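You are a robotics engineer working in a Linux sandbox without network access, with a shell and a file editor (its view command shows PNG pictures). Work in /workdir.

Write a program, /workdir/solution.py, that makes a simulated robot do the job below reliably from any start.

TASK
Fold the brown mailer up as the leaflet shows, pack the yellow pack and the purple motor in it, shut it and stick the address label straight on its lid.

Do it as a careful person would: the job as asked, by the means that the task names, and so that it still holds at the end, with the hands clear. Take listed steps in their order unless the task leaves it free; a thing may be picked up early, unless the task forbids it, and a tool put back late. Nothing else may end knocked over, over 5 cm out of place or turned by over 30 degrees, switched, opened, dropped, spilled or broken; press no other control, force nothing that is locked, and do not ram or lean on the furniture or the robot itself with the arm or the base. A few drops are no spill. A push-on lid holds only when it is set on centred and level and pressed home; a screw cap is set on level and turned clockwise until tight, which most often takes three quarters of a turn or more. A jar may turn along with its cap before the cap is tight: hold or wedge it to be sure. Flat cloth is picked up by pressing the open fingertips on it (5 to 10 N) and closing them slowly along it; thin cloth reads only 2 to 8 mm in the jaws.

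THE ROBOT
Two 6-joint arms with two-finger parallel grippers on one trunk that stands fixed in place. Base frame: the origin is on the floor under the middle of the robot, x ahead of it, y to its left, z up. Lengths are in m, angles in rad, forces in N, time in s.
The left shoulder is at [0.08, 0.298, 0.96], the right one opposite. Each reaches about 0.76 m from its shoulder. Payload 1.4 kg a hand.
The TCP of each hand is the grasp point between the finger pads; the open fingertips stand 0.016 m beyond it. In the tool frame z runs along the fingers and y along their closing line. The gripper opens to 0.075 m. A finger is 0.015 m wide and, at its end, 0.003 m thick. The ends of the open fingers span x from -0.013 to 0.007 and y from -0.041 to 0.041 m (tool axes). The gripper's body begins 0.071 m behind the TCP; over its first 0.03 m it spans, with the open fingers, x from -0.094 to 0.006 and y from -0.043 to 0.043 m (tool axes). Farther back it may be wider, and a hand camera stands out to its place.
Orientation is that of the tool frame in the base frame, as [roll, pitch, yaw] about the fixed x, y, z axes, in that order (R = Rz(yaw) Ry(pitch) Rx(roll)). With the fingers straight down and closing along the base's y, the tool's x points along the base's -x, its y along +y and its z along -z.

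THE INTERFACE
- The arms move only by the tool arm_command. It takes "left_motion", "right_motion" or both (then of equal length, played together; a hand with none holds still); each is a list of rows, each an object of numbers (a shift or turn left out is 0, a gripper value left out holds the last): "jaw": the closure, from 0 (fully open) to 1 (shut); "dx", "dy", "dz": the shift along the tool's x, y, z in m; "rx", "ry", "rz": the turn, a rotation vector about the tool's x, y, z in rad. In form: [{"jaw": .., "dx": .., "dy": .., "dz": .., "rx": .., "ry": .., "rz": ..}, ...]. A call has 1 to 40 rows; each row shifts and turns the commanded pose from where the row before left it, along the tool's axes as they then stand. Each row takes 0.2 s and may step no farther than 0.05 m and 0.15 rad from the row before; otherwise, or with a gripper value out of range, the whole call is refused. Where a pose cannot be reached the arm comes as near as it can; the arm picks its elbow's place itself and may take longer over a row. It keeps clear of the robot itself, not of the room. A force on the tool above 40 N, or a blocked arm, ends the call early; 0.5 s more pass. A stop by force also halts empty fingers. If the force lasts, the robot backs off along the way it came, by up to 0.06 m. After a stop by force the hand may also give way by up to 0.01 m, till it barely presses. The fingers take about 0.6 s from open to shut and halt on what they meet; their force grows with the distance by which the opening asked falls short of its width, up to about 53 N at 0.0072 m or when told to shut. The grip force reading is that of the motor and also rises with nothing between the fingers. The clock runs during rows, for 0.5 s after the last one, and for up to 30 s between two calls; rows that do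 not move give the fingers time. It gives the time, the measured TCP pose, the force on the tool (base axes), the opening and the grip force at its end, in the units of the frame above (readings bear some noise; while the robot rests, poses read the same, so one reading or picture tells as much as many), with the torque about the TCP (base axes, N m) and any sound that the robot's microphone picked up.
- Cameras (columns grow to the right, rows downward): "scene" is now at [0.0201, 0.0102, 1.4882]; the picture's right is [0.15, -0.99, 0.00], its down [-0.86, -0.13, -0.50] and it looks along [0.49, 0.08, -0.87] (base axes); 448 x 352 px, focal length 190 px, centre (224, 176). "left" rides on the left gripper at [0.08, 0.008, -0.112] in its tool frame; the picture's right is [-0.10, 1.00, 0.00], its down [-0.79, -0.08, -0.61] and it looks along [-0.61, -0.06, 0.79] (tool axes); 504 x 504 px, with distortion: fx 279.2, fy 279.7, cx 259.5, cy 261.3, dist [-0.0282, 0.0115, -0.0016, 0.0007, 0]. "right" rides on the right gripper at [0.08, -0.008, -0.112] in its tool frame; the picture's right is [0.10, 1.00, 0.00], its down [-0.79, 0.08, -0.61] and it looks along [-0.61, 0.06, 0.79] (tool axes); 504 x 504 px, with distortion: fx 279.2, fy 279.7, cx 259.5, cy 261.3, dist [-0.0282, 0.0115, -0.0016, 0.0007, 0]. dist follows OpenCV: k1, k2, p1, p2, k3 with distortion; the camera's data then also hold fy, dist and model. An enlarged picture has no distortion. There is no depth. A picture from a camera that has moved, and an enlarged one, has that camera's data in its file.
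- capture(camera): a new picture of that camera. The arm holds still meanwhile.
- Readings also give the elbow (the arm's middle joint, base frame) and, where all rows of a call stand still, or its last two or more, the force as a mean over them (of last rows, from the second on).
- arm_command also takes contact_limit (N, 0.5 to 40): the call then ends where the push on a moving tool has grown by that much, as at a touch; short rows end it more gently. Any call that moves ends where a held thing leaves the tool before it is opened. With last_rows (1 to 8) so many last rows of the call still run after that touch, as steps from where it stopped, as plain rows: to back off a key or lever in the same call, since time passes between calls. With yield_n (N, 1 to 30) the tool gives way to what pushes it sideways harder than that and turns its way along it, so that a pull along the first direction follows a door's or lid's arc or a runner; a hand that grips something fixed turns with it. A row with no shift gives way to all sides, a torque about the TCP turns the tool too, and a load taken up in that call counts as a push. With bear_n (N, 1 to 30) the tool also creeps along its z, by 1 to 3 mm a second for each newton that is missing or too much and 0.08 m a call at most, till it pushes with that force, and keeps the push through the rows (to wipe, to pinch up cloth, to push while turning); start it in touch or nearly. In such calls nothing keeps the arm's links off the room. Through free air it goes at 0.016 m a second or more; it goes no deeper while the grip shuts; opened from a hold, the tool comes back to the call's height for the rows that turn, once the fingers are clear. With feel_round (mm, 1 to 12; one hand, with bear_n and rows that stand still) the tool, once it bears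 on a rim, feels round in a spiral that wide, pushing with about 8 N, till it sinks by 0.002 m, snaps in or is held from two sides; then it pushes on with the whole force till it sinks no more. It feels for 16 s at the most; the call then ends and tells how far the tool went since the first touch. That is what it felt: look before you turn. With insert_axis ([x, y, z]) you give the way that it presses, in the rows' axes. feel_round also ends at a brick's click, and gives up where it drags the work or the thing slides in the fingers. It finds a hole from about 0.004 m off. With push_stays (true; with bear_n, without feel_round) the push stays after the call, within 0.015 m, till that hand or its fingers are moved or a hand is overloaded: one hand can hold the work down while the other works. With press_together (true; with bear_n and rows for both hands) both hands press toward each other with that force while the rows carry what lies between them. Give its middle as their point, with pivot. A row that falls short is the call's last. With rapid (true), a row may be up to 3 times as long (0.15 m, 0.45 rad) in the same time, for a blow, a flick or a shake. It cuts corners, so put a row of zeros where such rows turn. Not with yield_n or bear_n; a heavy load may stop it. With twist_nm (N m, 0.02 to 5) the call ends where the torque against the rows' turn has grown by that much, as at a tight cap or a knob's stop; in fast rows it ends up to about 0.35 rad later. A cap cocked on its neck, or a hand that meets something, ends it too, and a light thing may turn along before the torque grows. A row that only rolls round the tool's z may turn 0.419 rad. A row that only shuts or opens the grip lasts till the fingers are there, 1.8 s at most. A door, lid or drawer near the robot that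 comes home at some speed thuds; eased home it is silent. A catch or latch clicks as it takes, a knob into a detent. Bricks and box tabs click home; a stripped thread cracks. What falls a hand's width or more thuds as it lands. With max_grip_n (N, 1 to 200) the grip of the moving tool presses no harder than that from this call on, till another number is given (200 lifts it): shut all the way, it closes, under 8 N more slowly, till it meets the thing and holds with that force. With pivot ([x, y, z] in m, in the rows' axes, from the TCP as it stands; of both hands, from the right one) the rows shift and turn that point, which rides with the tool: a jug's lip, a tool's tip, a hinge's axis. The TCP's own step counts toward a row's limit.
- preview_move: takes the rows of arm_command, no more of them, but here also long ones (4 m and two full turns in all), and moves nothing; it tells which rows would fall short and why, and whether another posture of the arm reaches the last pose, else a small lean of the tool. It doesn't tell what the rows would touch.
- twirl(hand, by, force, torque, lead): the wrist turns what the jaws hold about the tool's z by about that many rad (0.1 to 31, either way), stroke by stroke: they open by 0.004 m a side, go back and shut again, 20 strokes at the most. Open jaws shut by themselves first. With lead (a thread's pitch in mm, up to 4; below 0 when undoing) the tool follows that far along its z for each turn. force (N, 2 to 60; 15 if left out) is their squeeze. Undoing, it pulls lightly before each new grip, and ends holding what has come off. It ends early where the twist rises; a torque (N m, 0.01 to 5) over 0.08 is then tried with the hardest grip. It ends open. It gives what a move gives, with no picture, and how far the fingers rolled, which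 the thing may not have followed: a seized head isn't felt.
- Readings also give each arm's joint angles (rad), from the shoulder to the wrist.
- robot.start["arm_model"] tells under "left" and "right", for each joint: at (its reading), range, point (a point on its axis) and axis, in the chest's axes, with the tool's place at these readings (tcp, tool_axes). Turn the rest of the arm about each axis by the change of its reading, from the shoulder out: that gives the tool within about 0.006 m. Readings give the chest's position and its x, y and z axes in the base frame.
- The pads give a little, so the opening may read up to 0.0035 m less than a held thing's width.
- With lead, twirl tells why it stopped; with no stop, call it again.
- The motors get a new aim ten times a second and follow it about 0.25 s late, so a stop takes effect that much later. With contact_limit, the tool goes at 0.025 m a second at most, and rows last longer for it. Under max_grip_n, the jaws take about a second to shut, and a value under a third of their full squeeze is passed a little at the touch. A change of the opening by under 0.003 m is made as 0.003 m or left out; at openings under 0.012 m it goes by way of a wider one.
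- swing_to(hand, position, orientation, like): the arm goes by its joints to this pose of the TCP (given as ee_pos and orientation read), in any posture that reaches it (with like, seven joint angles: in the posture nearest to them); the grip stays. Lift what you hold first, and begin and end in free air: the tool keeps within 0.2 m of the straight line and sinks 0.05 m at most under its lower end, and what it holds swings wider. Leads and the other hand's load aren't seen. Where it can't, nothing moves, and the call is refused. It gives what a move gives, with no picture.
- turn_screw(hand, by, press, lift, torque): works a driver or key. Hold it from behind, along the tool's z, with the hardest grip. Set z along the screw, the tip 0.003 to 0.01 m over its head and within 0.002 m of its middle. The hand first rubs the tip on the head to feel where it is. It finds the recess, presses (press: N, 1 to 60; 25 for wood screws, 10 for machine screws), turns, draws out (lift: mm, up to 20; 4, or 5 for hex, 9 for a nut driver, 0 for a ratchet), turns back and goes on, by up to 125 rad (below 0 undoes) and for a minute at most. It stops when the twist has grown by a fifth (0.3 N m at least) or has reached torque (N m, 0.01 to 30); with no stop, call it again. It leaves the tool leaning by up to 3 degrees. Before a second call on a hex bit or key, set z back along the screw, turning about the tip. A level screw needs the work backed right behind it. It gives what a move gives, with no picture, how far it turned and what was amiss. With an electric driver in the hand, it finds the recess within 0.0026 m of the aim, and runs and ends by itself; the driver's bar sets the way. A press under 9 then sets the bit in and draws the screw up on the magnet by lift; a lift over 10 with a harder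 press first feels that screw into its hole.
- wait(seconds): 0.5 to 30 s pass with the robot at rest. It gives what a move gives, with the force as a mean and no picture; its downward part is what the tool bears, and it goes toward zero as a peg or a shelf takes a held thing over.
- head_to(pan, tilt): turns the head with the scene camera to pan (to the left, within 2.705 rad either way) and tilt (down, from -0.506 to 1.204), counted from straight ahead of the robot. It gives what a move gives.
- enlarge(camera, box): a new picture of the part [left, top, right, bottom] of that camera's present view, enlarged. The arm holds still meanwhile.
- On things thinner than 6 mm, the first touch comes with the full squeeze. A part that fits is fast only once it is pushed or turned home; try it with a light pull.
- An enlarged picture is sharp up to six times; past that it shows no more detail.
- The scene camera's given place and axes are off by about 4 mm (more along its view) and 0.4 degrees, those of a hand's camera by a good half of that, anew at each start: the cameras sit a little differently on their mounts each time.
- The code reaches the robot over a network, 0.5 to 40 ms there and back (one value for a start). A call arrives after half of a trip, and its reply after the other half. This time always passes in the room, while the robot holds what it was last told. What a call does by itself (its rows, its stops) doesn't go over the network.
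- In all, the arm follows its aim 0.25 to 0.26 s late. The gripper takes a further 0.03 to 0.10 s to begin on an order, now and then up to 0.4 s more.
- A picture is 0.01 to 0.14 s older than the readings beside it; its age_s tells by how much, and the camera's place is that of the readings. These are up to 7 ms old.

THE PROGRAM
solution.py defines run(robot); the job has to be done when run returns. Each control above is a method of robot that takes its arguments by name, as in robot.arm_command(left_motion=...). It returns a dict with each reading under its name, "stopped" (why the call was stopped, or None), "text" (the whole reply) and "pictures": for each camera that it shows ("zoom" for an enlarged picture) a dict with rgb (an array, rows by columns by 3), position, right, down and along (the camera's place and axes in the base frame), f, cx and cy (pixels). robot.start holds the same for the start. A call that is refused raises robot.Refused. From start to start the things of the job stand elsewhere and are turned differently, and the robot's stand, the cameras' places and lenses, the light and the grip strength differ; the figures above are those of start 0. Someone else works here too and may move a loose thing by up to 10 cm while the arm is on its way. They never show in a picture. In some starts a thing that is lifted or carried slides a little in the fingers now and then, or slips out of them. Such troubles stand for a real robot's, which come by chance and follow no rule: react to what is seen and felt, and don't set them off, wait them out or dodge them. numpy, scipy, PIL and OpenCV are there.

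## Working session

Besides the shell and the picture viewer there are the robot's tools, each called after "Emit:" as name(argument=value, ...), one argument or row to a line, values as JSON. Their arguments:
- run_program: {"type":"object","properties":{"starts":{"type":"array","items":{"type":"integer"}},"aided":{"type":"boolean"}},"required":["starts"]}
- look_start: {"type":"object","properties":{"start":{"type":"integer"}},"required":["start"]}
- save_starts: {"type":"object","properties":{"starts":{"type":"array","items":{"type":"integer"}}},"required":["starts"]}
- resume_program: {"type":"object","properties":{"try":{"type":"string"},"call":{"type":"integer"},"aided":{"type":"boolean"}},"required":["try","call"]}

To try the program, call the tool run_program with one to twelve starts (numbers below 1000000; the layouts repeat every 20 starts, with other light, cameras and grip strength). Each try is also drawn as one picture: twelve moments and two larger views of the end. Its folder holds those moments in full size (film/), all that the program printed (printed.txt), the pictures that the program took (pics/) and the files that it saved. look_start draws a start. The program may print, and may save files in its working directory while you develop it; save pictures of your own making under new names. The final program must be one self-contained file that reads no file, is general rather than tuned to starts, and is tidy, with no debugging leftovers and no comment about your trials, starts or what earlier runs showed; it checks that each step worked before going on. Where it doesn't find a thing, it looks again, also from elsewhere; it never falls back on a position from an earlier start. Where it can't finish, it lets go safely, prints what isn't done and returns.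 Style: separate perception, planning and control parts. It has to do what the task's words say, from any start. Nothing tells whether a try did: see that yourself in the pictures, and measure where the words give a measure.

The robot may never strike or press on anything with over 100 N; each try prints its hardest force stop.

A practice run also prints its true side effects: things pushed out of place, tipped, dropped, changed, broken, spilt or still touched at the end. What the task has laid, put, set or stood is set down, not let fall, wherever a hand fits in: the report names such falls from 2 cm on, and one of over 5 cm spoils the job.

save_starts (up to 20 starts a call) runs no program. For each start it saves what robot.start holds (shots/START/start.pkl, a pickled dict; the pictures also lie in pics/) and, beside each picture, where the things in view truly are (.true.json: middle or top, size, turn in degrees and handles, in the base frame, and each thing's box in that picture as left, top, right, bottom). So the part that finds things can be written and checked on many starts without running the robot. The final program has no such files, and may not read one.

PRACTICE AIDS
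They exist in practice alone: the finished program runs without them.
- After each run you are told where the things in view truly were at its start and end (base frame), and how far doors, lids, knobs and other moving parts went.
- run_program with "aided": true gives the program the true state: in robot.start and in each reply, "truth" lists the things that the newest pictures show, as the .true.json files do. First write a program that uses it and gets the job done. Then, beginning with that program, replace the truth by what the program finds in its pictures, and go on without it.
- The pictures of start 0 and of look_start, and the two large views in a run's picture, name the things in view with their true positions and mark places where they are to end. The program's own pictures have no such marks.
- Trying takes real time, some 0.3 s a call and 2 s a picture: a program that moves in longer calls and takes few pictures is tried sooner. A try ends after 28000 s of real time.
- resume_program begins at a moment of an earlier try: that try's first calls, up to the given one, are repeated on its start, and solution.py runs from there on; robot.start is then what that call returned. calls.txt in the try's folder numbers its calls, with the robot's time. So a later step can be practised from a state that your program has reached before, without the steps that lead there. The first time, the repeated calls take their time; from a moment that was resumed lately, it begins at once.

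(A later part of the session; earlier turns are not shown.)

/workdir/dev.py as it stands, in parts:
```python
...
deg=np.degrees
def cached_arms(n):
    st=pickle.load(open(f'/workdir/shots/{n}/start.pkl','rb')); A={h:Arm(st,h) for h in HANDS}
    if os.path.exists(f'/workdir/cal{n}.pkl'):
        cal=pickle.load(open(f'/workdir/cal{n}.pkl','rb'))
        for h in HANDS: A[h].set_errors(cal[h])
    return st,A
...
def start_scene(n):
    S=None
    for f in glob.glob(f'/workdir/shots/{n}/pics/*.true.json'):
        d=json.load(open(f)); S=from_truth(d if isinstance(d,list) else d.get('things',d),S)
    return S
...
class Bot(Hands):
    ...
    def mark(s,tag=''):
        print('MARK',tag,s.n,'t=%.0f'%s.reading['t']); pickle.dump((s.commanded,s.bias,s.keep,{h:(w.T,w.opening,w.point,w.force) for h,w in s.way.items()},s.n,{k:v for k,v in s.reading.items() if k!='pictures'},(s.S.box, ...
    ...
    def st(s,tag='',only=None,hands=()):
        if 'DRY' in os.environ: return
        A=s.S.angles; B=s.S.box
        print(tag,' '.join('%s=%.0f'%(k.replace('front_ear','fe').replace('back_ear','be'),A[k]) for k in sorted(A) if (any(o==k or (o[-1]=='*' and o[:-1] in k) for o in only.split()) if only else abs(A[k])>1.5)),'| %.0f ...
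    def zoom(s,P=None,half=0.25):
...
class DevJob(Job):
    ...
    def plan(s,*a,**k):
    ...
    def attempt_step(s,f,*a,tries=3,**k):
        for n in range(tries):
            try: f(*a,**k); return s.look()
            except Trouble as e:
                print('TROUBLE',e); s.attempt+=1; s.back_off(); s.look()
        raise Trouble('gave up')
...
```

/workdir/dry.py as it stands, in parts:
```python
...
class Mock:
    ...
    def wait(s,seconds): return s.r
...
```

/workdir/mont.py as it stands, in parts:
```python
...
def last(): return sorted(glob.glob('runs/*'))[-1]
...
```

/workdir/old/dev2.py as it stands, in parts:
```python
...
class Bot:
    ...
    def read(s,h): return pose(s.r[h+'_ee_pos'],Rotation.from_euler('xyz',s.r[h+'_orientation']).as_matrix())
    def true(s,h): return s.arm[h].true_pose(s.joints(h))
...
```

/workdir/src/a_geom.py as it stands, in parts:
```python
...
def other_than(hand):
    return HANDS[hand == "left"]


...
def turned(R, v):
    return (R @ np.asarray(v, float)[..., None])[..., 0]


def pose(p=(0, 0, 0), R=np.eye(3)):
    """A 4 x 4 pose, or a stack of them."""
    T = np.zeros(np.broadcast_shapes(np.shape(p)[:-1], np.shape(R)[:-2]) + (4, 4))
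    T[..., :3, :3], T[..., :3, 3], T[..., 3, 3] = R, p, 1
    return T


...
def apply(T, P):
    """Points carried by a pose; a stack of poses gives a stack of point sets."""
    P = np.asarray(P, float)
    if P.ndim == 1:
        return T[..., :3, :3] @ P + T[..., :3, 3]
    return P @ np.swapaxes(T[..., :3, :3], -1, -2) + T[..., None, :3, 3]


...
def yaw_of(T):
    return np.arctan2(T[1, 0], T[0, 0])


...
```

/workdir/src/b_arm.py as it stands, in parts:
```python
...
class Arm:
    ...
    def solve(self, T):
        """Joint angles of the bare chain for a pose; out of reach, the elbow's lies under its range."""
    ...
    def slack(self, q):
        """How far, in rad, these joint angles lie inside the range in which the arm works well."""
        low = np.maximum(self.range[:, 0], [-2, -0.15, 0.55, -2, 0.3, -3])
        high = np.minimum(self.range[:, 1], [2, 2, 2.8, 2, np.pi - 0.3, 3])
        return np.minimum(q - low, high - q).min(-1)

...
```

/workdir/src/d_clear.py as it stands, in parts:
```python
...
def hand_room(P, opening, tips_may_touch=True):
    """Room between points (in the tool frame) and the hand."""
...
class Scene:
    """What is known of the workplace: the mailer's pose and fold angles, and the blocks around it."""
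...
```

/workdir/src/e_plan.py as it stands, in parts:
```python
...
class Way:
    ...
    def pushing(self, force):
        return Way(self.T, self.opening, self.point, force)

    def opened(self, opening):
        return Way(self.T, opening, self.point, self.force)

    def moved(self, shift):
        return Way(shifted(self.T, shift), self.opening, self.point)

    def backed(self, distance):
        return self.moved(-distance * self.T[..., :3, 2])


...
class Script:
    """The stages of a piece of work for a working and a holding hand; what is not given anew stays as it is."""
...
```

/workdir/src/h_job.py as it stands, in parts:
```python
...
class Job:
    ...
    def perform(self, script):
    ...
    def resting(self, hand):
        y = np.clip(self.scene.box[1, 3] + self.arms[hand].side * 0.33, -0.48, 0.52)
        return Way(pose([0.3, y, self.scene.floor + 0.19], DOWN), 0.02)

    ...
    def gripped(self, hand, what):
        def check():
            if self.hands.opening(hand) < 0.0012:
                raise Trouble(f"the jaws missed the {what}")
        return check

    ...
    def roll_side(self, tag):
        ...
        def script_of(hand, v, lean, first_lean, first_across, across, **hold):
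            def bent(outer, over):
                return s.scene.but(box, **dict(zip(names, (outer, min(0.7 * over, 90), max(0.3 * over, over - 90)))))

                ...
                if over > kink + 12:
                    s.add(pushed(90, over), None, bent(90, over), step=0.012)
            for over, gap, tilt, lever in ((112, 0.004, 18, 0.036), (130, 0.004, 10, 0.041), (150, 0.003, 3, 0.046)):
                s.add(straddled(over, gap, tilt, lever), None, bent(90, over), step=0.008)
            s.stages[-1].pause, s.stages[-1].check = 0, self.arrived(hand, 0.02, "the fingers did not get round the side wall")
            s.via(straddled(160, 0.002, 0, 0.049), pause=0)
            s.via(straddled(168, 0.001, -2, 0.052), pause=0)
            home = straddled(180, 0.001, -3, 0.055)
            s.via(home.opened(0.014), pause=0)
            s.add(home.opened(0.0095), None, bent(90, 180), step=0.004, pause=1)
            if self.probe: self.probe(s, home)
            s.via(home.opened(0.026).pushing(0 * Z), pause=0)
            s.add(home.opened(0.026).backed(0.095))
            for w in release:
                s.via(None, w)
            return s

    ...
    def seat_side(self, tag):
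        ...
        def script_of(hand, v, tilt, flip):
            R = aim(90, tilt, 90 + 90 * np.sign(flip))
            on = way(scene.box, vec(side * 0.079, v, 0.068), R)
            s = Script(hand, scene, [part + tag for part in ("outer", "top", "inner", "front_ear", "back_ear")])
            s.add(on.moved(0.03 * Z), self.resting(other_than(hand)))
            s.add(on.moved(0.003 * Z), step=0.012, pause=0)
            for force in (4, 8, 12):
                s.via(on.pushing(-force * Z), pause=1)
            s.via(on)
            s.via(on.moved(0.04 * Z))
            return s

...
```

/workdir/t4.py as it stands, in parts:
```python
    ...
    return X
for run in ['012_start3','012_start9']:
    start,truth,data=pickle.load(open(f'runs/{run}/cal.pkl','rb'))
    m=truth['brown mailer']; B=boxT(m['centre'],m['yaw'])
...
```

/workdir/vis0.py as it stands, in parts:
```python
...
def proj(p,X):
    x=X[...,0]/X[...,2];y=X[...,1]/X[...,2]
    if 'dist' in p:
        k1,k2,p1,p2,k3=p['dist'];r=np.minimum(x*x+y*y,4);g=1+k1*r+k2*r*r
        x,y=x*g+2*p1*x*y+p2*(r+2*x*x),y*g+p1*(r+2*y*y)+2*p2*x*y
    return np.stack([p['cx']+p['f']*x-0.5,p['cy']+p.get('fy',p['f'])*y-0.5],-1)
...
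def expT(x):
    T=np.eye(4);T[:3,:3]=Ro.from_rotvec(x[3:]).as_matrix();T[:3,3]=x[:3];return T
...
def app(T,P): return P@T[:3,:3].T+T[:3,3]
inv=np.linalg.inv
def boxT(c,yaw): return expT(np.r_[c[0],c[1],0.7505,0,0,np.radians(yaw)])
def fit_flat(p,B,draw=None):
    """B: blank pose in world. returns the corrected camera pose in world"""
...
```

View /workdir/v/a.png

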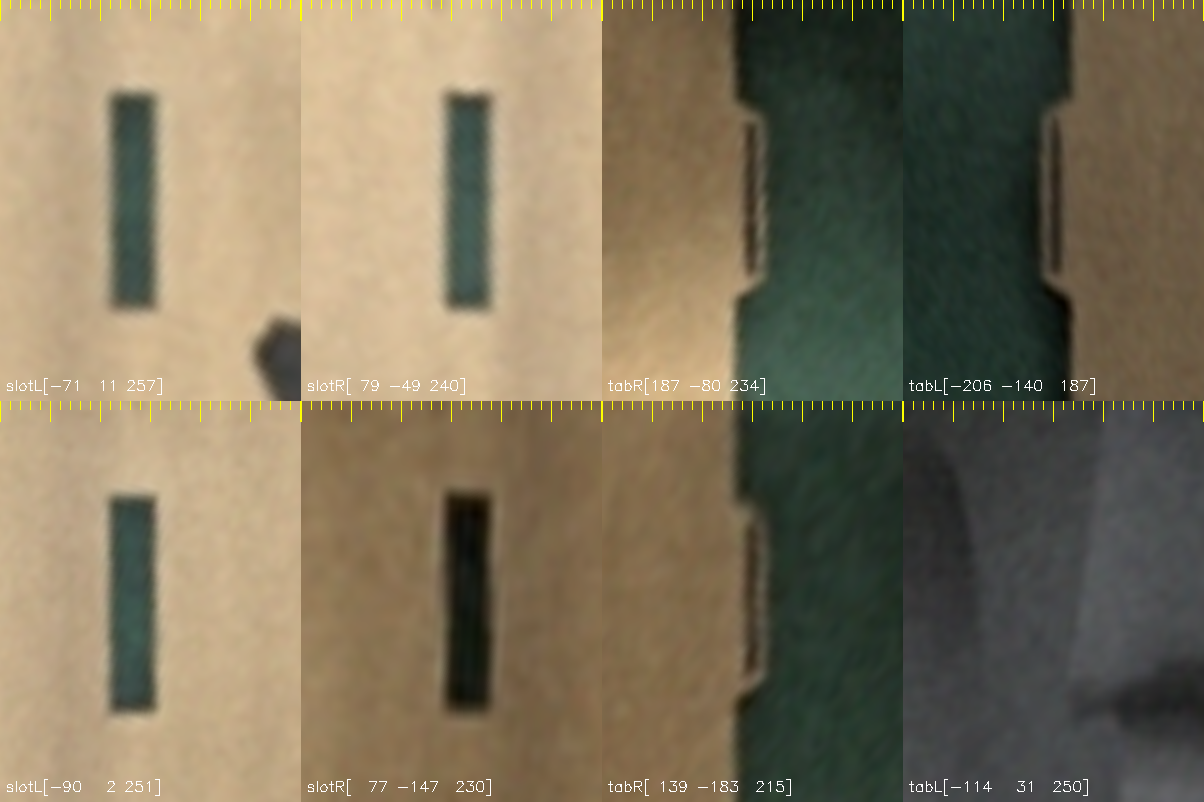

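```bash
cd /workdir && sed -i "s/print(tag,' '.join('%s=%.0f'%(k.replace/print(tag,' '.join(getattr(s,'fm','%s=%.0f')%(k.replace/" dev.py && cat > solution.py <<'E'
exec(open('/workdir/dev.py').read())
def run(robot):
    j=DevJob(robot,3); j.b.fm='%s=%.1f'
    out=j.scene.box[:3,0]
    def probe(s,home):
        for f in (3,6,9):
            s.via(home.opened(0.014).pushing(f*out),pause=1)
        s.via(home.opened(0.014),pause=0)
        for g in (8,16,30):
            s.via(home.opened(0.0),pause=1.5,grip=g)
        s.via(home.opened(0.014),pause=1,grip=200)
    j.probe=probe
    j.watch='back front outerR topR innerR'
    j.attempt_step(j.roll_side,'R',tries=1); j.b.mark(); j.b.wait(20); j.b.st('',j.watch)
E
python3 dry.py 3 runs/063_start3/mark_3_40*.pkl 2>&1| cut -c1-200 | tail -5
```

```text
/workdir/runs/063_start3/mark_3_403.00.pkl 403.0
plan roll the side wall right v=-0.00034 lean=29.2 first_lean=0.408 first_across=46 across=29.5 hold_u=0.049 hold_skew=-25.2 hold_flip=0.951 room 4 cost 19 8.1s
MARK  204 t=435
dry ok t=435
```

Emit:
resume_program(
  try="063_start3",
  call=172,
  aided=true,
)

```text
start 3: the program ran to its end; ended at 486 s after 35 calls; force stops 0; side effects: none; picture: runs/064_start3/film.png
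truly, at the start (base frame, m): brown mailer middle [0.415, -0.01, 0.75], turned -90.0 degrees; yellow pack middle [0.58, 0.354, 0.762], turned -41.0 degrees; brown mailer inside top [0.419, -0.01, 0.752], turned -90.0 degrees; purple motor middle [0.569, 0.187, 0.767], turned 68.0 degrees; address label middle [0.418, -0.325, 0.824], turned -90.0 degrees; brown mailer left inner wall middle [0.415, 0.177, 0.75], turned to -0.0 degrees (shut 90.0, open 0.0); brown mailer left wall top middle [0.415, 0.142, 0.75], turned to -0.0 degrees (shut 90.0, open 0.0); brown mailer right front ear middle [0.332, -0.113, 0.75], turned to -0.0 degrees (shut 90.0, open 0.0); brown mailer left front ear middle [0.332, 0.093, 0.75], turned to -0.0 degrees (shut 90.0, open 0.0); brown mailer left outer wall middle [0.415, 0.106, 0.75], turned to -0.0 degrees (shut 90.0, open 0.0); brown mailer right wall top middle [0.415, -0.162, 0.75], turned to -0.0 degrees (shut 90.0, open 0.0); brown mailer right outer wall middle [0.415, -0.126, 0.75], turned to 0.0 degrees (shut 90.0, open 0.0); brown mailer right inner wall middle [0.415, -0.197, 0.75], turned to -0.0 degrees (shut 90.0, open 0.0); brown mailer front wall middle [0.331, -0.01, 0.75], turned to 0.0 degrees (shut 90.0, open 0.0); brown mailer left back ear middle [0.498, 0.093, 0.75], turned to 0.0 degrees (shut 90.0, open 0.0); brown mailer right back ear middle [0.498, -0.113, 0.75], turned to 0.0 degrees (shut 90.0, open 0.0)
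truly, at the end (base frame, m): brown mailer middle [0.423, 0.096, 0.75], turned -92.0 degrees; yellow pack middle [0.58, 0.354, 0.762], turned -41.0 degrees; brown mailer inside top [0.427, 0.096, 0.752], turned -92.0 degrees; address label middle [0.418, -0.325, 0.824], turned -90.0 degrees; label feeder middle [0.461, -0.325, 0.786], turned -90.0 degrees; brown mailer left wall top middle [0.428, 0.219, 0.805], turned to 53.1 degrees (shut 90.0, open 0.0); brown mailer left inner wall middle [0.426, 0.188, 0.815], turned to 62.6 degrees (shut 90.0, open 0.0); brown mailer left outer wall middle [0.427, 0.2, 0.776], turned to 51.4 degrees (shut 90.0, open 0.0); brown mailer left front ear middle [0.395, 0.178, 0.783], turned to 88.2 degrees (shut 90.0, open 0.0); brown mailer left lid wing middle [0.487, 0.19, 0.865], turned to 0.2 degrees (shut 90.0, open 0.0); brown mailer right lid wing middle [0.48, -0.002, 0.865], turned to -0.5 degrees (shut 90.0, open 0.0); brown mailer right wall top middle [0.42, 0.016, 0.816], turned to 77.4 degrees (shut 90.0, open 0.0); brown mailer right front ear middle [0.389, 0.018, 0.783], turned to 89.4 degrees (shut 90.0, open 0.0); brown mailer right outer wall middle [0.42, 0.013, 0.783], turned to 89.7 degrees (shut 90.0, open 0.0); brown mailer right inner wall middle [0.42, 0.02, 0.785], turned to 101.8 degrees (shut 90.0, open 0.0); parcel board middle [0.49, -0.01, 0.744], turned -90.0 degrees
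truly, parts that move: brown mailer left inner wall turns from 90 (shut) to 0 (open) degrees: -0 at the start, -0 to 109.1 on the way, 62.6 at the end; brown mailer left wall top turns from 90 (shut) to 0 (open) degrees: -0 at the start, -0 to 70.4 on the way, 53.1 at the end; brown mailer right front ear turns from 90 (shut) to 0 (open) degrees: -0 at the start, -0 to 93.2 on the way, 89.4 at the end; brown mailer left front ear turns from 90 (shut) to 0 (open) degrees: -0 at the start, -0 to 88.2 on the way, 88.2 at the end; brown mailer left outer wall turns from 90 (shut) to 0 (open) degrees: -0 at the start, -0 to 89.9 on the way, 51.4 at the end; brown mailer right wall top turns from 90 (shut) to 0 (open) degrees: -0 at the start, -0 to 97.2 on the way, 77.4 at the end; brown mailer right outer wall turns from 90 (shut) to 0 (open) degrees: 0 at the start, 0 to 90.4 on the way, 89.7 at the end; brown mailer right inner wall turns from 90 (shut) to 0 (open) degrees: -0 at the start, -0 to 110.8 on the way, 101.8 at the end
rr[-3, -2, -3] F[1, -1, 2]
19 o3/29 back=85.6 front=88.7 innerR=63.1 outerR=89.1 topR=97.2 | 416 96 -88.0 t0 l err[-2, -1, 0] F[0, 1, 14] r err[-4, -3, -3] F[2, -2, 1]
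TEXT arm_command ['stopped in row 1 (right hand): the held thing left the tool; the commanded pose is now the measured one']
20 o3/22 back=85.7 front=88.4 innerR=90.7 outerR=89.1 topR=78.7 | 416 94 -88.0 t0 l err[-1, -1, 0] F[-2, -1, 12] r err[-2, -4, -2] F[-3, 2, 0]
21 o3/15 back=85.7 front=88.3 innerR=105.5 outerR=90.4 topR=69.4 | 416 94 -88.0 t0 l err[-1, -1, 0] F[-1, -1, 14] r err[-4, -2, 1] F[0, -1, 2]
TEXT arm_command ['stopped in row 1 (right hand): the held thing left the tool; the commanded pose is now the measured one']
22 o3/10 back=85.6 front=88.1 innerR=109.9 outerR=90.3 topR=70.2 | 417 94 -88.0 t0 l err[-1, 0, -1] F[1, 0, 14] r err[-1, -2, 0] F[0, 0, 1]
23 o3/13 back=85.6 front=88.1 innerR=104.7 outerR=89.8 topR=75.5 | 417 94 -88.0 t0 l err[-1, 0, -1] F[1, 1, 12] r err[1, -2, -2] F[-3, 0, 0]
24 o3/13 back=85.6 front=88.1 innerR=104.6 outerR=89.8 topR=75.7 | 417 94 -88.0 t0 l err[0, 0, -1] F[3, 1, 13] r err[3, -3, -3] F[-5, 0, 0]
25 o3/13 back=85.6 front=88.0 innerR=104.4 outerR=89.8 topR=75.8 | 417 93 -88.0 t0 l err[0, 0, -1] F[0, 1, 12] r err[3, -4, -2] F[-9, -1, 1]
26 o3/13 back=85.6 front=88.0 innerR=102.5 outerR=89.7 topR=77.1 | 417 93 -88.0 t0 l err[0, 0, -1] F[0, 1, 13] r err[1, -4, -5] F[-3, 2, 0]
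27 o3/9 back=85.6 front=87.7 innerR=102.8 outerR=90.4 topR=77.6 | 417 94 -87.0 t0 l err[-1, -1, -5] F[0, 0, 8] r err[-1, -3, -5] F[1, 0, 1]
28 o3/9 back=85.6 front=87.6 innerR=102.8 outerR=90.4 topR=77.5 | 417 94 -87.0 t0 l err[-2, -1, -5] F[1, 0, 10] r err[-1, -3, -5] F[1, 0, 0]
29 o2/9 back=85.6 front=87.4 innerR=103.0 outerR=90.4 topR=77.4 | 417 94 -87.0 t0 l err[-2, -1, -5] F[0, 1, 12] r err[-2, -3, -5] F[1, 1, 0]
30 o2/14 back=85.6 front=87.6 innerR=102.0 outerR=89.7 topR=77.2 | 416 94 -88.0 t0 l err[-2, -1, -6] F[2, 0, 9] r err[-1, -4, -5] F[0, 0, -1]
31 o2/26 back=85.6 front=87.6 innerR=101.8 outerR=89.7 topR=77.4 | 416 94 -88.0 t0 l err[-3, -2, -6] F[2, 0, 10] r err[1, -2, -5] F[2, -1, 0]
36 o30/26 back=85.4 front=85.9 innerR=101.8 outerR=89.7 topR=77.4 | 423 96 -92.0 t0 l err[-1, -3, -4] F[0, 0, -2] r err[3, 1, -4] F[0, -1, 0]
look t=465 back=85.4 beL=89.5 beR=89.4 front=86.0 feL=88.2 feR=89.4 innerL=62.6 innerR=101.8 outerL=51.4 outerR=89.7 topL=53.1 topR=77.4 | 423 96 -92.0 t0
MARK  206 t=465
 back=85.4 front=86.0 innerR=101.8 outerR=89.7 topR=77.4 | 423 96 -92.0 t0
```

```bash
cd /workdir && grep -c SOUND runs/064_start3/printed.txt; cat > solution.py <<'E'
exec(open('/workdir/dev.py').read())
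def run(robot):
    j=DevJob(robot,3); j.b.fm='%s=%.1f'
    j.watch='back front outerR topR innerR'
    j.attempt_step(j.seat_side,'R',tries=1); j.b.mark(); print(j.b.last['text'])
E
sed -i 's/for force in (4, 8, 12):/for force in (4, 8, 12, 17):/' src/h_job.py; python3 dry.py 3 runs/064_start3/mark_3_46*.pkl 2>&1| cut -c1-200 | tail -5
```

```text
0
/workdir/runs/064_start3/mark_3_465.30.pkl 465.3
plan seat the side wall right v=0 tilt=3.33 flip=-0.598 room 18 cost 0 0.9s
MARK  219 t=478

dry ok t=478
```

Emit:
resume_program(
  try="064_start3",
  call=206,
  aided=true,
)

```text
start 3: the program ran to its end; ended at 487 s after 13 calls; force stops 0; side effects: none; picture: runs/065_start3/film.png
truly, at the start (base frame, m): brown mailer middle [0.415, -0.01, 0.75], turned -90.0 degrees; yellow pack middle [0.58, 0.354, 0.762], turned -41.0 degrees; brown mailer inside top [0.419, -0.01, 0.752], turned -90.0 degrees; purple motor middle [0.569, 0.187, 0.767], turned 68.0 degrees; address label middle [0.418, -0.325, 0.824], turned -90.0 degrees; brown mailer left inner wall middle [0.415, 0.177, 0.75], turned to -0.0 degrees (shut 90.0, open 0.0); brown mailer left wall top middle [0.415, 0.142, 0.75], turned to -0.0 degrees (shut 90.0, open 0.0); brown mailer right front ear middle [0.332, -0.113, 0.75], turned to -0.0 degrees (shut 90.0, open 0.0); brown mailer left front ear middle [0.332, 0.093, 0.75], turned to -0.0 degrees (shut 90.0, open 0.0); brown mailer left outer wall middle [0.415, 0.106, 0.75], turned to -0.0 degrees (shut 90.0, open 0.0); brown mailer right wall top middle [0.415, -0.162, 0.75], turned to -0.0 degrees (shut 90.0, open 0.0); brown mailer right outer wall middle [0.415, -0.126, 0.75], turned to 0.0 degrees (shut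 90.0, open 0.0); brown mailer right inner wall middle [0.415, -0.197, 0.75], turned to -0.0 degrees (shut 90.0, open 0.0); brown mailer front wall middle [0.331, -0.01, 0.75], turned to 0.0 degrees (shut 90.0, open 0.0); brown mailer left back ear middle [0.498, 0.093, 0.75], turned to 0.0 degrees (shut 90.0, open 0.0); brown mailer right back ear middle [0.498, -0.113, 0.75], turned to 0.0 degrees (shut 90.0, open 0.0)
truly, at the end (base frame, m): brown mailer middle [0.423, 0.097, 0.75], turned -92.0 degrees; yellow pack middle [0.58, 0.354, 0.762], turned -41.0 degrees; brown mailer inside top [0.427, 0.096, 0.752], turned -92.0 degrees; purple motor middle [0.569, 0.187, 0.767], turned 68.0 degrees; address label middle [0.418, -0.325, 0.824], turned -90.0 degrees; label feeder middle [0.461, -0.325, 0.786], turned -90.0 degrees; brown mailer left wall top middle [0.428, 0.22, 0.805], turned to 53.0 degrees (shut 90.0, open 0.0); brown mailer left inner wall middle [0.426, 0.188, 0.815], turned to 62.6 degrees (shut 90.0, open 0.0); brown mailer right lid wing middle [0.474, -0.001, 0.865], turned to -0.5 degrees (shut 90.0, open 0.0); brown mailer right wall top middle [0.42, 0.016, 0.816], turned to 89.9 degrees (shut 90.0, open 0.0); brown mailer left outer wall middle [0.427, 0.2, 0.776], turned to 51.2 degrees (shut 90.0, open 0.0); brown mailer left lid wing middle [0.481, 0.19, 0.865], turned to 0.2 degrees (shut 90.0, open 0.0); brown mailer left front ear middle [0.396, 0.178, 0.782], turned to 88.2 degrees (shut 90.0, open 0.0); brown mailer right front ear middle [0.39, 0.018, 0.782], turned to 89.4 degrees (shut 90.0, open 0.0); brown mailer right outer wall middle [0.42, 0.013, 0.783], turned to 89.6 degrees (shut 90.0, open 0.0); brown mailer left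 back ear middle [0.456, 0.176, 0.782], turned to 87.6 degrees (shut 90.0, open 0.0)
truly, parts that move: brown mailer left inner wall turns from 90 (shut) to 0 (open) degrees: -0 at the start, -0 to 108.2 on the way, 62.6 at the end; brown mailer left wall top turns from 90 (shut) to 0 (open) degrees: -0 at the start, -0 to 70.4 on the way, 53 at the end; brown mailer right front ear turns from 90 (shut) to 0 (open) degrees: -0 at the start, -0 to 93.2 on the way, 89.4 at the end; brown mailer left front ear turns from 90 (shut) to 0 (open) degrees: -0 at the start, -0 to 88.2 on the way, 88.2 at the end; brown mailer left outer wall turns from 90 (shut) to 0 (open) degrees: -0 at the start, -0 to 89.8 on the way, 51.2 at the end; brown mailer right wall top turns from 90 (shut) to 0 (open) degrees: -0 at the start, -0 to 97.2 on the way, 89.9 at the end; brown mailer right outer wall turns from 90 (shut) to 0 (open) degrees: 0 at the start, 0 to 90.4 on the way, 89.6 at the end; brown mailer right inner wall turns from 90 (shut) to 0 (open) degrees: -0 at the start, -0 to 110.8 on the way, 89.5 at the end
/workdir/runs/064_start3/mark_3_465.30.pkl 465.4
plan seat the side wall right v=0 tilt=3.33 flip=-0.598 room 18 cost 0 1.0s
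1 o20/0 back=85.5 front=85.9 innerR=101.8 outerR=89.7 topR=77.4 | 423 96 -92.0 t0 l err[1, -2, -1] F[1, 0, 0] r err[0, -1, 1] F[0, 0, 1]
TEXT arm_command ['heard: click']
SOUND arm_command ['heard: click']
2 o20/0 back=88.4 front=88.4 innerR=97.6 outerR=89.6 topR=81.7 | 423 96 -92.0 t0 l err[1, -2, -1] F[0, 0, -1] r err[0, -1, -1] F[0, 0, 2]
3 o20/0 back=88.5 front=88.4 innerR=96.9 outerR=89.6 topR=82.4 | 423 97 -92.0 t0 l err[1, -2, -1] F[1, 0, -1] r err[-1, -1, -2] F[1, -1, 7]
4 o20/0 back=88.5 front=88.5 innerR=89.6 outerR=89.6 topR=89.7 | 423 97 -92.0 t0 l err[1, -2, -1] F[0, 0, -1] r err[-1, -1, -2] F[-1, 0, 11]
5 o20/0 back=88.6 front=88.5 innerR=89.5 outerR=89.6 topR=89.9 | 423 97 -92.0 t0 l err[1, -2, -1] F[0, 0, -1] r err[-2, 0, -3] F[0, 0, 16]
7 o20/0 back=88.6 front=88.5 innerR=89.5 outerR=89.6 topR=89.9 | 423 97 -92.0 t0 l err[1, -2, -1] F[0, -1, 0] r err[-1, 0, 0] F[1, -2, -1]
look t=487 back=88.6 beL=89.5 beR=89.4 front=88.3 feL=88.2 feR=89.4 innerL=62.6 innerR=89.5 outerL=51.2 outerR=89.6 topL=53.0 topR=89.9 | 423 97 -92.0 t0
MARK  219 t=487
4.24 times; it has an f, cx and cy of its own
```

```bash
cd /workdir
python3 - <<'E'
s=open('src/h_job.py').read()
old=s[s.index("            s.via(home.opened(0.014), pause=0)"):s.index("            s.via(home.opened(0.026).pushing(0 * Z), pause=0)")]
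s=s.replace(old,"""            s.via(home.opened(0.014), pause=0)
            s.add(home.opened(0.009), None, bent(90, 180), step=0.004, pause=0.5)
            s.via(home.opened(0.014).pushing(-5 * inward - 3 * Z), pause=0)
            s.via(home.opened(0.014).moved(-0.004 * Z).pushing(-5 * inward - 4 * Z), pause=0.5)
""")
s=s.replace("""            for force in (4, 8, 12, 17):
                s.via(on.pushing(-force * Z), pause=1)
""","""            s.via(on.pushing(-15 * Z), pause=0.5)
""")
open('src/h_job.py','w').write(s)
E
cat > /tmp/rect.py <<'E'
import sys,json,glob; sys.path.insert(0,'/workdir')
from vis0 import *
import pickle
out=[]
for run in ('012_start3','012_start9'):
  start,truth,data=pickle.load(open(f'runs/{run}/cal.pkl','rb'))
  m=truth['brown mailer']; B=boxT(m['centre'],m['yaw'])
  for nm in ('purple motor','yellow pack'):
    t=truth[nm]; print(t); M=expT(np.r_[t['centre'],0,0,np.radians(t['yaw'])]); l=[]
    for d in data:
        C,r=fit_flat(d['pic'],B)
        if np.isfinite(r).sum()<110 or np.nanmedian(abs(r))>0.3: continue
        U,V=np.meshgrid(np.linspace(-.05,.05,401),np.linspace(0.05,-0.05,401))
        P=app(inv(C)@M,np.stack([U,V,U*0+(0.005 if nm[0]=='p' else 0.013)],-1)); uv=proj(d['pic'],P)
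        if P[...,2].min()<0.03 or uv.min()<0 or uv.max()>503: continue
        im=cv2.remap(d['pic']['rgb'],uv[...,0].astype('f4'),uv[...,1].astype('f4'),cv2.INTER_CUBIC)
        cam=app(inv(M),C[:3,3][None])[0]
        for k in range(0,401,40): cv2.line(im,(k,0),(k,12),(255,255,0),1); cv2.line(im,(0,k),(12,k),(255,255,0),1)
        cv2.drawMarker(im,(200,200),(255,0,0)); cv2.putText(im,str((cam*1000).astype(int)),(5,390),0,0.5,(255,255,255))
        l.append((np.linalg.norm(cam[:2]),im))
    l.sort(key=lambda a:a[0]); out+=[a[1] for a in l[:3 if nm[0]=='p' else 1]]
while len(out)%4: out.append(out[0]*0)
cv2.imwrite('v/a.png',np.vstack([np.hstack(out[i:i+4]) for i in range(0,len(out),4)])[...,::-1])
E
python3 /tmp/rect.py
```

```text
{'name': 'purple motor', 'centre': [0.569, 0.187, 0.767], 'size': [0.072, 0.066, 0.036], 'yaw': 68.0, 'tilt': 0, 'foot_top_z': [0.749, 0.785]}
{'name': 'yellow pack', 'centre': [0.58, 0.354, 0.762], 'size': [0.056, 0.04, 0.026], 'yaw': -41.0, 'tilt': 0, 'foot_top_z': [0.749, 0.775]}
{'name': 'purple motor', 'centre': [0.433, 0.469, 0.767], 'size': [0.072, 0.066, 0.036], 'yaw': 104.0, 'tilt': 0, 'foot_top_z': [0.749, 0.785]}
{'name': 'yellow pack', 'centre': [0.534, 0.344, 0.762], 'size': [0.056, 0.04, 0.026], 'yaw': -34.0, 'tilt': 0, 'foot_top_z': [0.749, 0.775]}
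```

View /workdir/v/a.png

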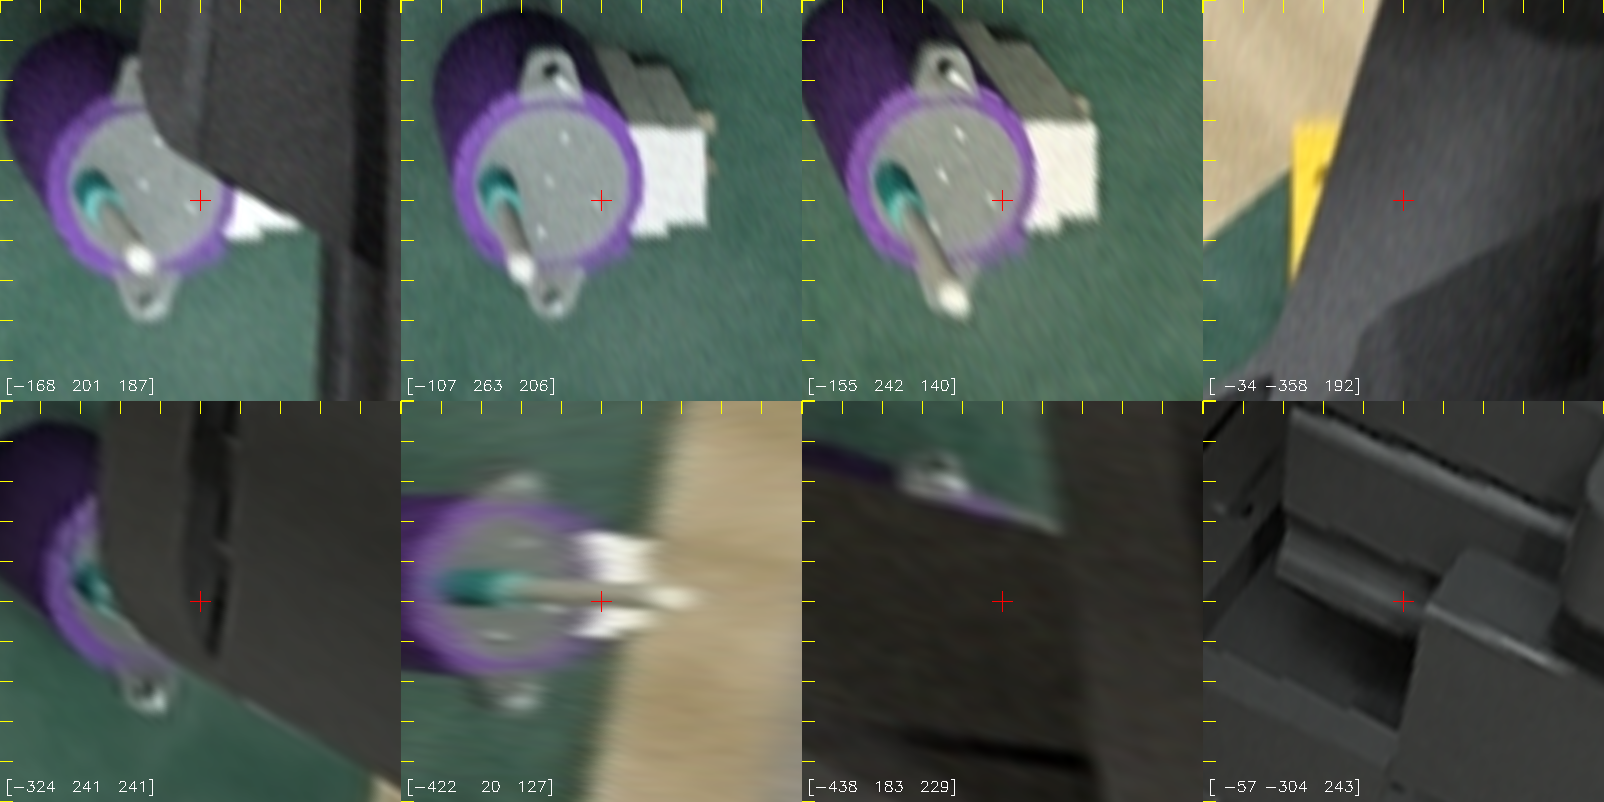

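```bash
cd /workdir && python3 - <<'E'
exec(open('dev.py').read())
for n in range(20):
    S=start_scene(n); st,A=cached_arms(n); o='%2d box %.3f %.3f %4.0f base %s|'%(n,*S.box[:2,3],deg(yaw_of(S.box)),np.round(A['left'].base,3))
    for k in('yellow','purple','feeder'):
        if k in S.blocks:
            T,s=S.blocks[k]; d=T[:2,3]-A['left' if k!='feeder' else 'right'].base[:2]; o+=' %s %.3f %.3f %4.0f r%.2f b%3.0f %s'%(k[0],*T[:2,3],deg(yaw_of(T)),np.linalg.norm(d),deg(np.arctan2(d[1],d[0])),(s*1000).astype(int) if n<2 and k!='feeder' else '')
    print(o,'gap %.0f'%(1000*S.gap()))
E
```

```text
 0 box 0.392 0.072  -72 base [0.06 0.3  0.96]| f 0.441 -0.261    0 r0.38 b  6  gap 51
 1 box 0.465 -0.060  -90 base [0.06 0.3  0.96]| f 0.499 -0.375    0 r0.45 b-10  gap 19
 2 box 0.483 0.034   43 base [0.06 0.3  0.96]| f 0.447 -0.242    0 r0.39 b  9  gap 21
 3 box 0.415 -0.010  -90 base [0.06 0.3  0.96]| f 0.449 -0.325    0 r0.39 b -4  gap 20
 4 box 0.358 0.193  -90 base [0.06 0.3  0.96]| f 0.389 -0.122    0 r0.37 b 28  gap 3
 5 box 0.429 0.019 -107 base [0.06 0.3  0.96]| f 0.492 -0.305    0 r0.43 b -1  gap 30
 6 box 0.463 0.009  -90 base [0.06 0.3  0.96]| f 0.498 -0.306    0 r0.44 b -1  gap 6
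 7 box 0.466 0.070  -90 base [0.06 0.3  0.96]| f 0.500 -0.245    0 r0.44 b  7  gap 1
 8 box 0.413 0.027  -89 base [0.06 0.3  0.96]| f 0.451 -0.287    0 r0.39 b  2  gap 35
 9 box 0.363 0.134  -89 base [0.06 0.3  0.96]| f 0.399 -0.181    0 r0.36 b 19  gap 36
10 box 0.478 0.103 -151 base [0.06 0.3  0.96]| f 0.443 -0.273    0 r0.38 b  4  gap 51
11 box 0.462 0.040  -84 base [0.06 0.3  0.96]| f 0.487 -0.301    0 r0.43 b -0  gap 59
12 box 0.357 0.029  -91 base [0.06 0.3  0.96]| f 0.386 -0.286    0 r0.33 b  2  gap 36
13 box 0.415 0.140  -90 base [0.06 0.3  0.96]| f 0.449 -0.175    0 r0.41 b 18  gap 13
14 box 0.462 -0.015  -90 base [0.06 0.3  0.96]| f 0.499 -0.330    0 r0.44 b -4  gap 37
15 box 0.359 0.187 -104 base [0.06 0.3  0.96]| f 0.396 -0.217    0 r0.35 b 14  gap 41
16 box 0.463 0.169  -91 base [0.06 0.3  0.96]| f 0.494 -0.146    0 r0.46 b 20  gap 36
17 box 0.519 -0.087   32 base [0.06 0.3  0.96]| f 0.499 -0.375    0 r0.45 b-10  gap 63
18 box 0.456 -0.061  -90 base [0.06 0.3  0.96]| f 0.492 -0.376    0 r0.44 b-10  gap 30
19 box 0.402 -0.100  -69 base [0.06 0.3  0.96]| f 0.445 -0.394    0 r0.40 b-14  gap 14
```

```bash
cd /workdir && python3 - <<'E'
exec(open('dev.py').read())
for n in range(20):
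    T={}
    for f in glob.glob(f'/workdir/shots/{n}/pics/*.true.json'):
        d=json.load(open(f))
        for t in (d if isinstance(d,list) else d.get('things',d)): T[t['name']]=t
    print(n,[(k,v['centre'],v.get('size'),v.get('yaw')) for k,v in T.items() if not k.startswith(('brown','address','label','parcel'))])
E
```

```text
0 [('yellow pack', [0.349, 0.377, 0.762], [0.056, 0.04, 0.026], -173.0), ('purple motor', [0.447, 0.414, 0.767], [0.072, 0.066, 0.036], 127.0)]
1 [('yellow pack', [0.567, 0.15, 0.762], [0.056, 0.04, 0.026], 59.0), ('purple motor', [0.603, 0.314, 0.767], [0.072, 0.066, 0.036], 2.0)]
2 [('yellow pack', [0.574, 0.303, 0.762], [0.056, 0.04, 0.026], -67.0), ('purple motor', [0.33, 0.331, 0.767], [0.072, 0.066, 0.036], 87.0)]
3 [('yellow pack', [0.58, 0.354, 0.762], [0.056, 0.04, 0.026], -41.0), ('purple motor', [0.569, 0.187, 0.767], [0.072, 0.066, 0.036], 68.0)]
4 [('yellow pack', [0.531, 0.51, 0.762], [0.056, 0.04, 0.026], 68.0), ('purple motor', [0.263, 0.405, 0.767], [0.072, 0.066, 0.036], 130.0)]
5 [('yellow pack', [0.436, 0.324, 0.762], [0.056, 0.04, 0.026], 61.0), ('purple motor', [0.647, 0.181, 0.767], [0.072, 0.066, 0.036], -150.0)]
6 [('yellow pack', [0.546, 0.196, 0.762], [0.056, 0.04, 0.026], 177.0), ('purple motor', [0.432, 0.369, 0.767], [0.072, 0.066, 0.036], 90.0)]
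7 [('yellow pack', [0.629, 0.262, 0.762], [0.056, 0.04, 0.026], 38.0), ('purple motor', [0.402, 0.332, 0.767], [0.072, 0.066, 0.036], -21.0)]
8 [('yellow pack', [0.518, 0.387, 0.762], [0.056, 0.04, 0.026], -144.0), ('purple motor', [0.363, 0.379, 0.767], [0.072, 0.066, 0.036], 159.0)]
9 [('yellow pack', [0.534, 0.344, 0.762], [0.056, 0.04, 0.026], -34.0), ('purple motor', [0.433, 0.469, 0.767], [0.072, 0.066, 0.036], 104.0)]
10 [('yellow pack', [0.351, 0.312, 0.762], [0.056, 0.04, 0.026], 62.0), ('purple motor', [0.451, 0.385, 0.767], [0.072, 0.066, 0.036], 142.0)]
11 [('yellow pack', [0.586, 0.347, 0.762], [0.056, 0.04, 0.026], -10.0), ('purple motor', [0.441, 0.371, 0.767], [0.072, 0.066, 0.036], 5.0)]
12 [('yellow pack', [0.504, 0.251, 0.762], [0.056, 0.04, 0.026], -137.0), ('purple motor', [0.288, 0.35, 0.767], [0.072, 0.066, 0.036], 112.0)]
13 [('yellow pack', [0.622, 0.441, 0.762], [0.056, 0.04, 0.026], 162.0), ('purple motor', [0.524, 0.321, 0.767], [0.072, 0.066, 0.036], -22.0)]
14 [('yellow pack', [0.548, 0.306, 0.762], [0.056, 0.04, 0.026], 172.0), ('purple motor', [0.434, 0.329, 0.767], [0.072, 0.066, 0.036], 100.0)]
15 [('yellow pack', [0.532, 0.365, 0.762], [0.056, 0.04, 0.026], -111.0), ('purple motor', [0.467, 0.465, 0.767], [0.072, 0.066, 0.036], 154.0)]
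16 [('yellow pack', [0.624, 0.355, 0.762], [0.056, 0.04, 0.026], -179.0), ('purple motor', [0.509, 0.501, 0.767], [0.072, 0.066, 0.036], -86.0)]
17 [('yellow pack', [0.679, 0.183, 0.762], [0.056, 0.04, 0.026], -111.0), ('purple motor', [0.427, 0.308, 0.767], [0.072, 0.066, 0.036], 130.0)]
18 [('yellow pack', [0.659, 0.127, 0.762], [0.056, 0.04, 0.026], 132.0), ('purple motor', [0.438, 0.283, 0.767], [0.072, 0.066, 0.036], -167.0)]
19 [('yellow pack', [0.479, 0.215, 0.762], [0.056, 0.04, 0.026], 52.0), ('purple motor', [0.346, 0.281, 0.767], [0.072, 0.066, 0.036], 150.0)]
```

```bash
cd /workdir
cat >> src/h_job.py <<'E'

    # ---- the goods -------------------------------------------------------------------
    def move_item(self, name, goal, turns, inside):
        """Takes the pack or the motor and sets it down at a pose, turned by an angle out of a range."""
        scene, item = self.scene, ITEMS[name]
        start, size = scene.blocks[name]
        without = Scene(scene.box, scene.angles, {k: block for k, block in scene.blocks.items() if k != name}, scene.floor)
        high = 0.085 if inside else 0.012

        def script_of(hand, quarter, tilt, lean, turn, about):
            quarter = np.floor(quarter / item["every"]) * item["every"]
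            width = np.where(quarter % 2 == 1, *item["widths"][::-1])

            def holding(frame, lean, spare):
                R = rot(vec(0, 0, quarter * np.pi / 2)) @ rot(vec(0, rad(tilt), 0)) @ rot(vec(rad(lean), 0, 0)) @ aim(0, 0, 0)
                w = way(frame, item["grip"], R, min(np.max(width) + spare, FULL_OPENING), TIP - 0.005 * Z)
                if len(item["spared"]):
                    w.room = 0.01 + hand_room(apply(inv(w.T) @ frame, item["spared"]), np.max(width), False).min(-1)
                return w

            end = goal @ pose(R=rot(vec(0, 0, rad(turn + 180 * item["symmetric"] * (about > 0)))))
            grip, put = holding(start, lean, 0.028), holding(end, 0 * lean, 0.006 if inside else 0.02)
            s = Script(hand, without, [name])
            s.add(grip.backed(0.05), self.resting(other_than(hand)))
            s.add(grip, step=0.012, pause=0)
            s.via(grip.opened(0), pause=0.5, grip=item["squeeze"], check=self.gripped(hand, name))
            s.add(holding(start, 0 * lean, 0).opened(0).moved(high * Z), step=0.015, pause=0)
            s.add(put.opened(0).moved(high * Z), travel=True)
            s.add(put.moved(0.04 * Z)) if False else None
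            s.via(put.opened(0).moved(0.005 * Z), step=0.012)
            s.via(put.opened(0).pushing(-1.5 * Z), step=0.004, pause=0)
            s.add(put, pause=0, grip=200)
            s.add(put.moved(0.08 * Z), step=0.015)
            return s

        self.perform(self.plan("move the " + name, script_of, lambda hand: dict(
            quarter=(0, 3.99), tilt=(-58, 58), lean=(-22, 22), turn=turns, about=(-1, 1)),
            lambda lean, tilt, turn, **_: 5e-4 * abs(lean) + 3e-5 * abs(tilt) + 3e-5 * abs(turn), ["left"]))
E
python3 - <<'E'
exec(open('/workdir/dev.py').read())
st,A=cached_arms(3); a=A['left']
for z in (0.76,0.82,0.9,0.94):
  o=[]
  for r in (0.45,0.5,0.55,0.6,0.65,0.7):
    t=np.arange(0,90.); T=pose(vec(0.06+r,0.3,z)+0*t[:,None]-turned(aim(0*t,t,180+0*t),TIP),aim(0*t,t,180+0*t)); ok=a.slack(a.solve(T))>0.1
    o.append(t[ok][0] if ok.any() else None)
  print(z,o)
E
```

```text
0.76 [np.float64(0.0), np.float64(5.0), np.float64(16.0), np.float64(27.0), np.float64(39.0), np.float64(52.0)]
0.82 [np.float64(0.0), np.float64(8.0), np.float64(19.0), np.float64(30.0), np.float64(41.0), np.float64(53.0)]
0.9 [np.float64(4.0), np.float64(14.0), np.float64(24.0), np.float64(34.0), np.float64(45.0), np.float64(57.0)]
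0.94 [np.float64(8.0), np.float64(18.0), np.float64(28.0), np.float64(38.0), np.float64(48.0), np.float64(60.0)]
```

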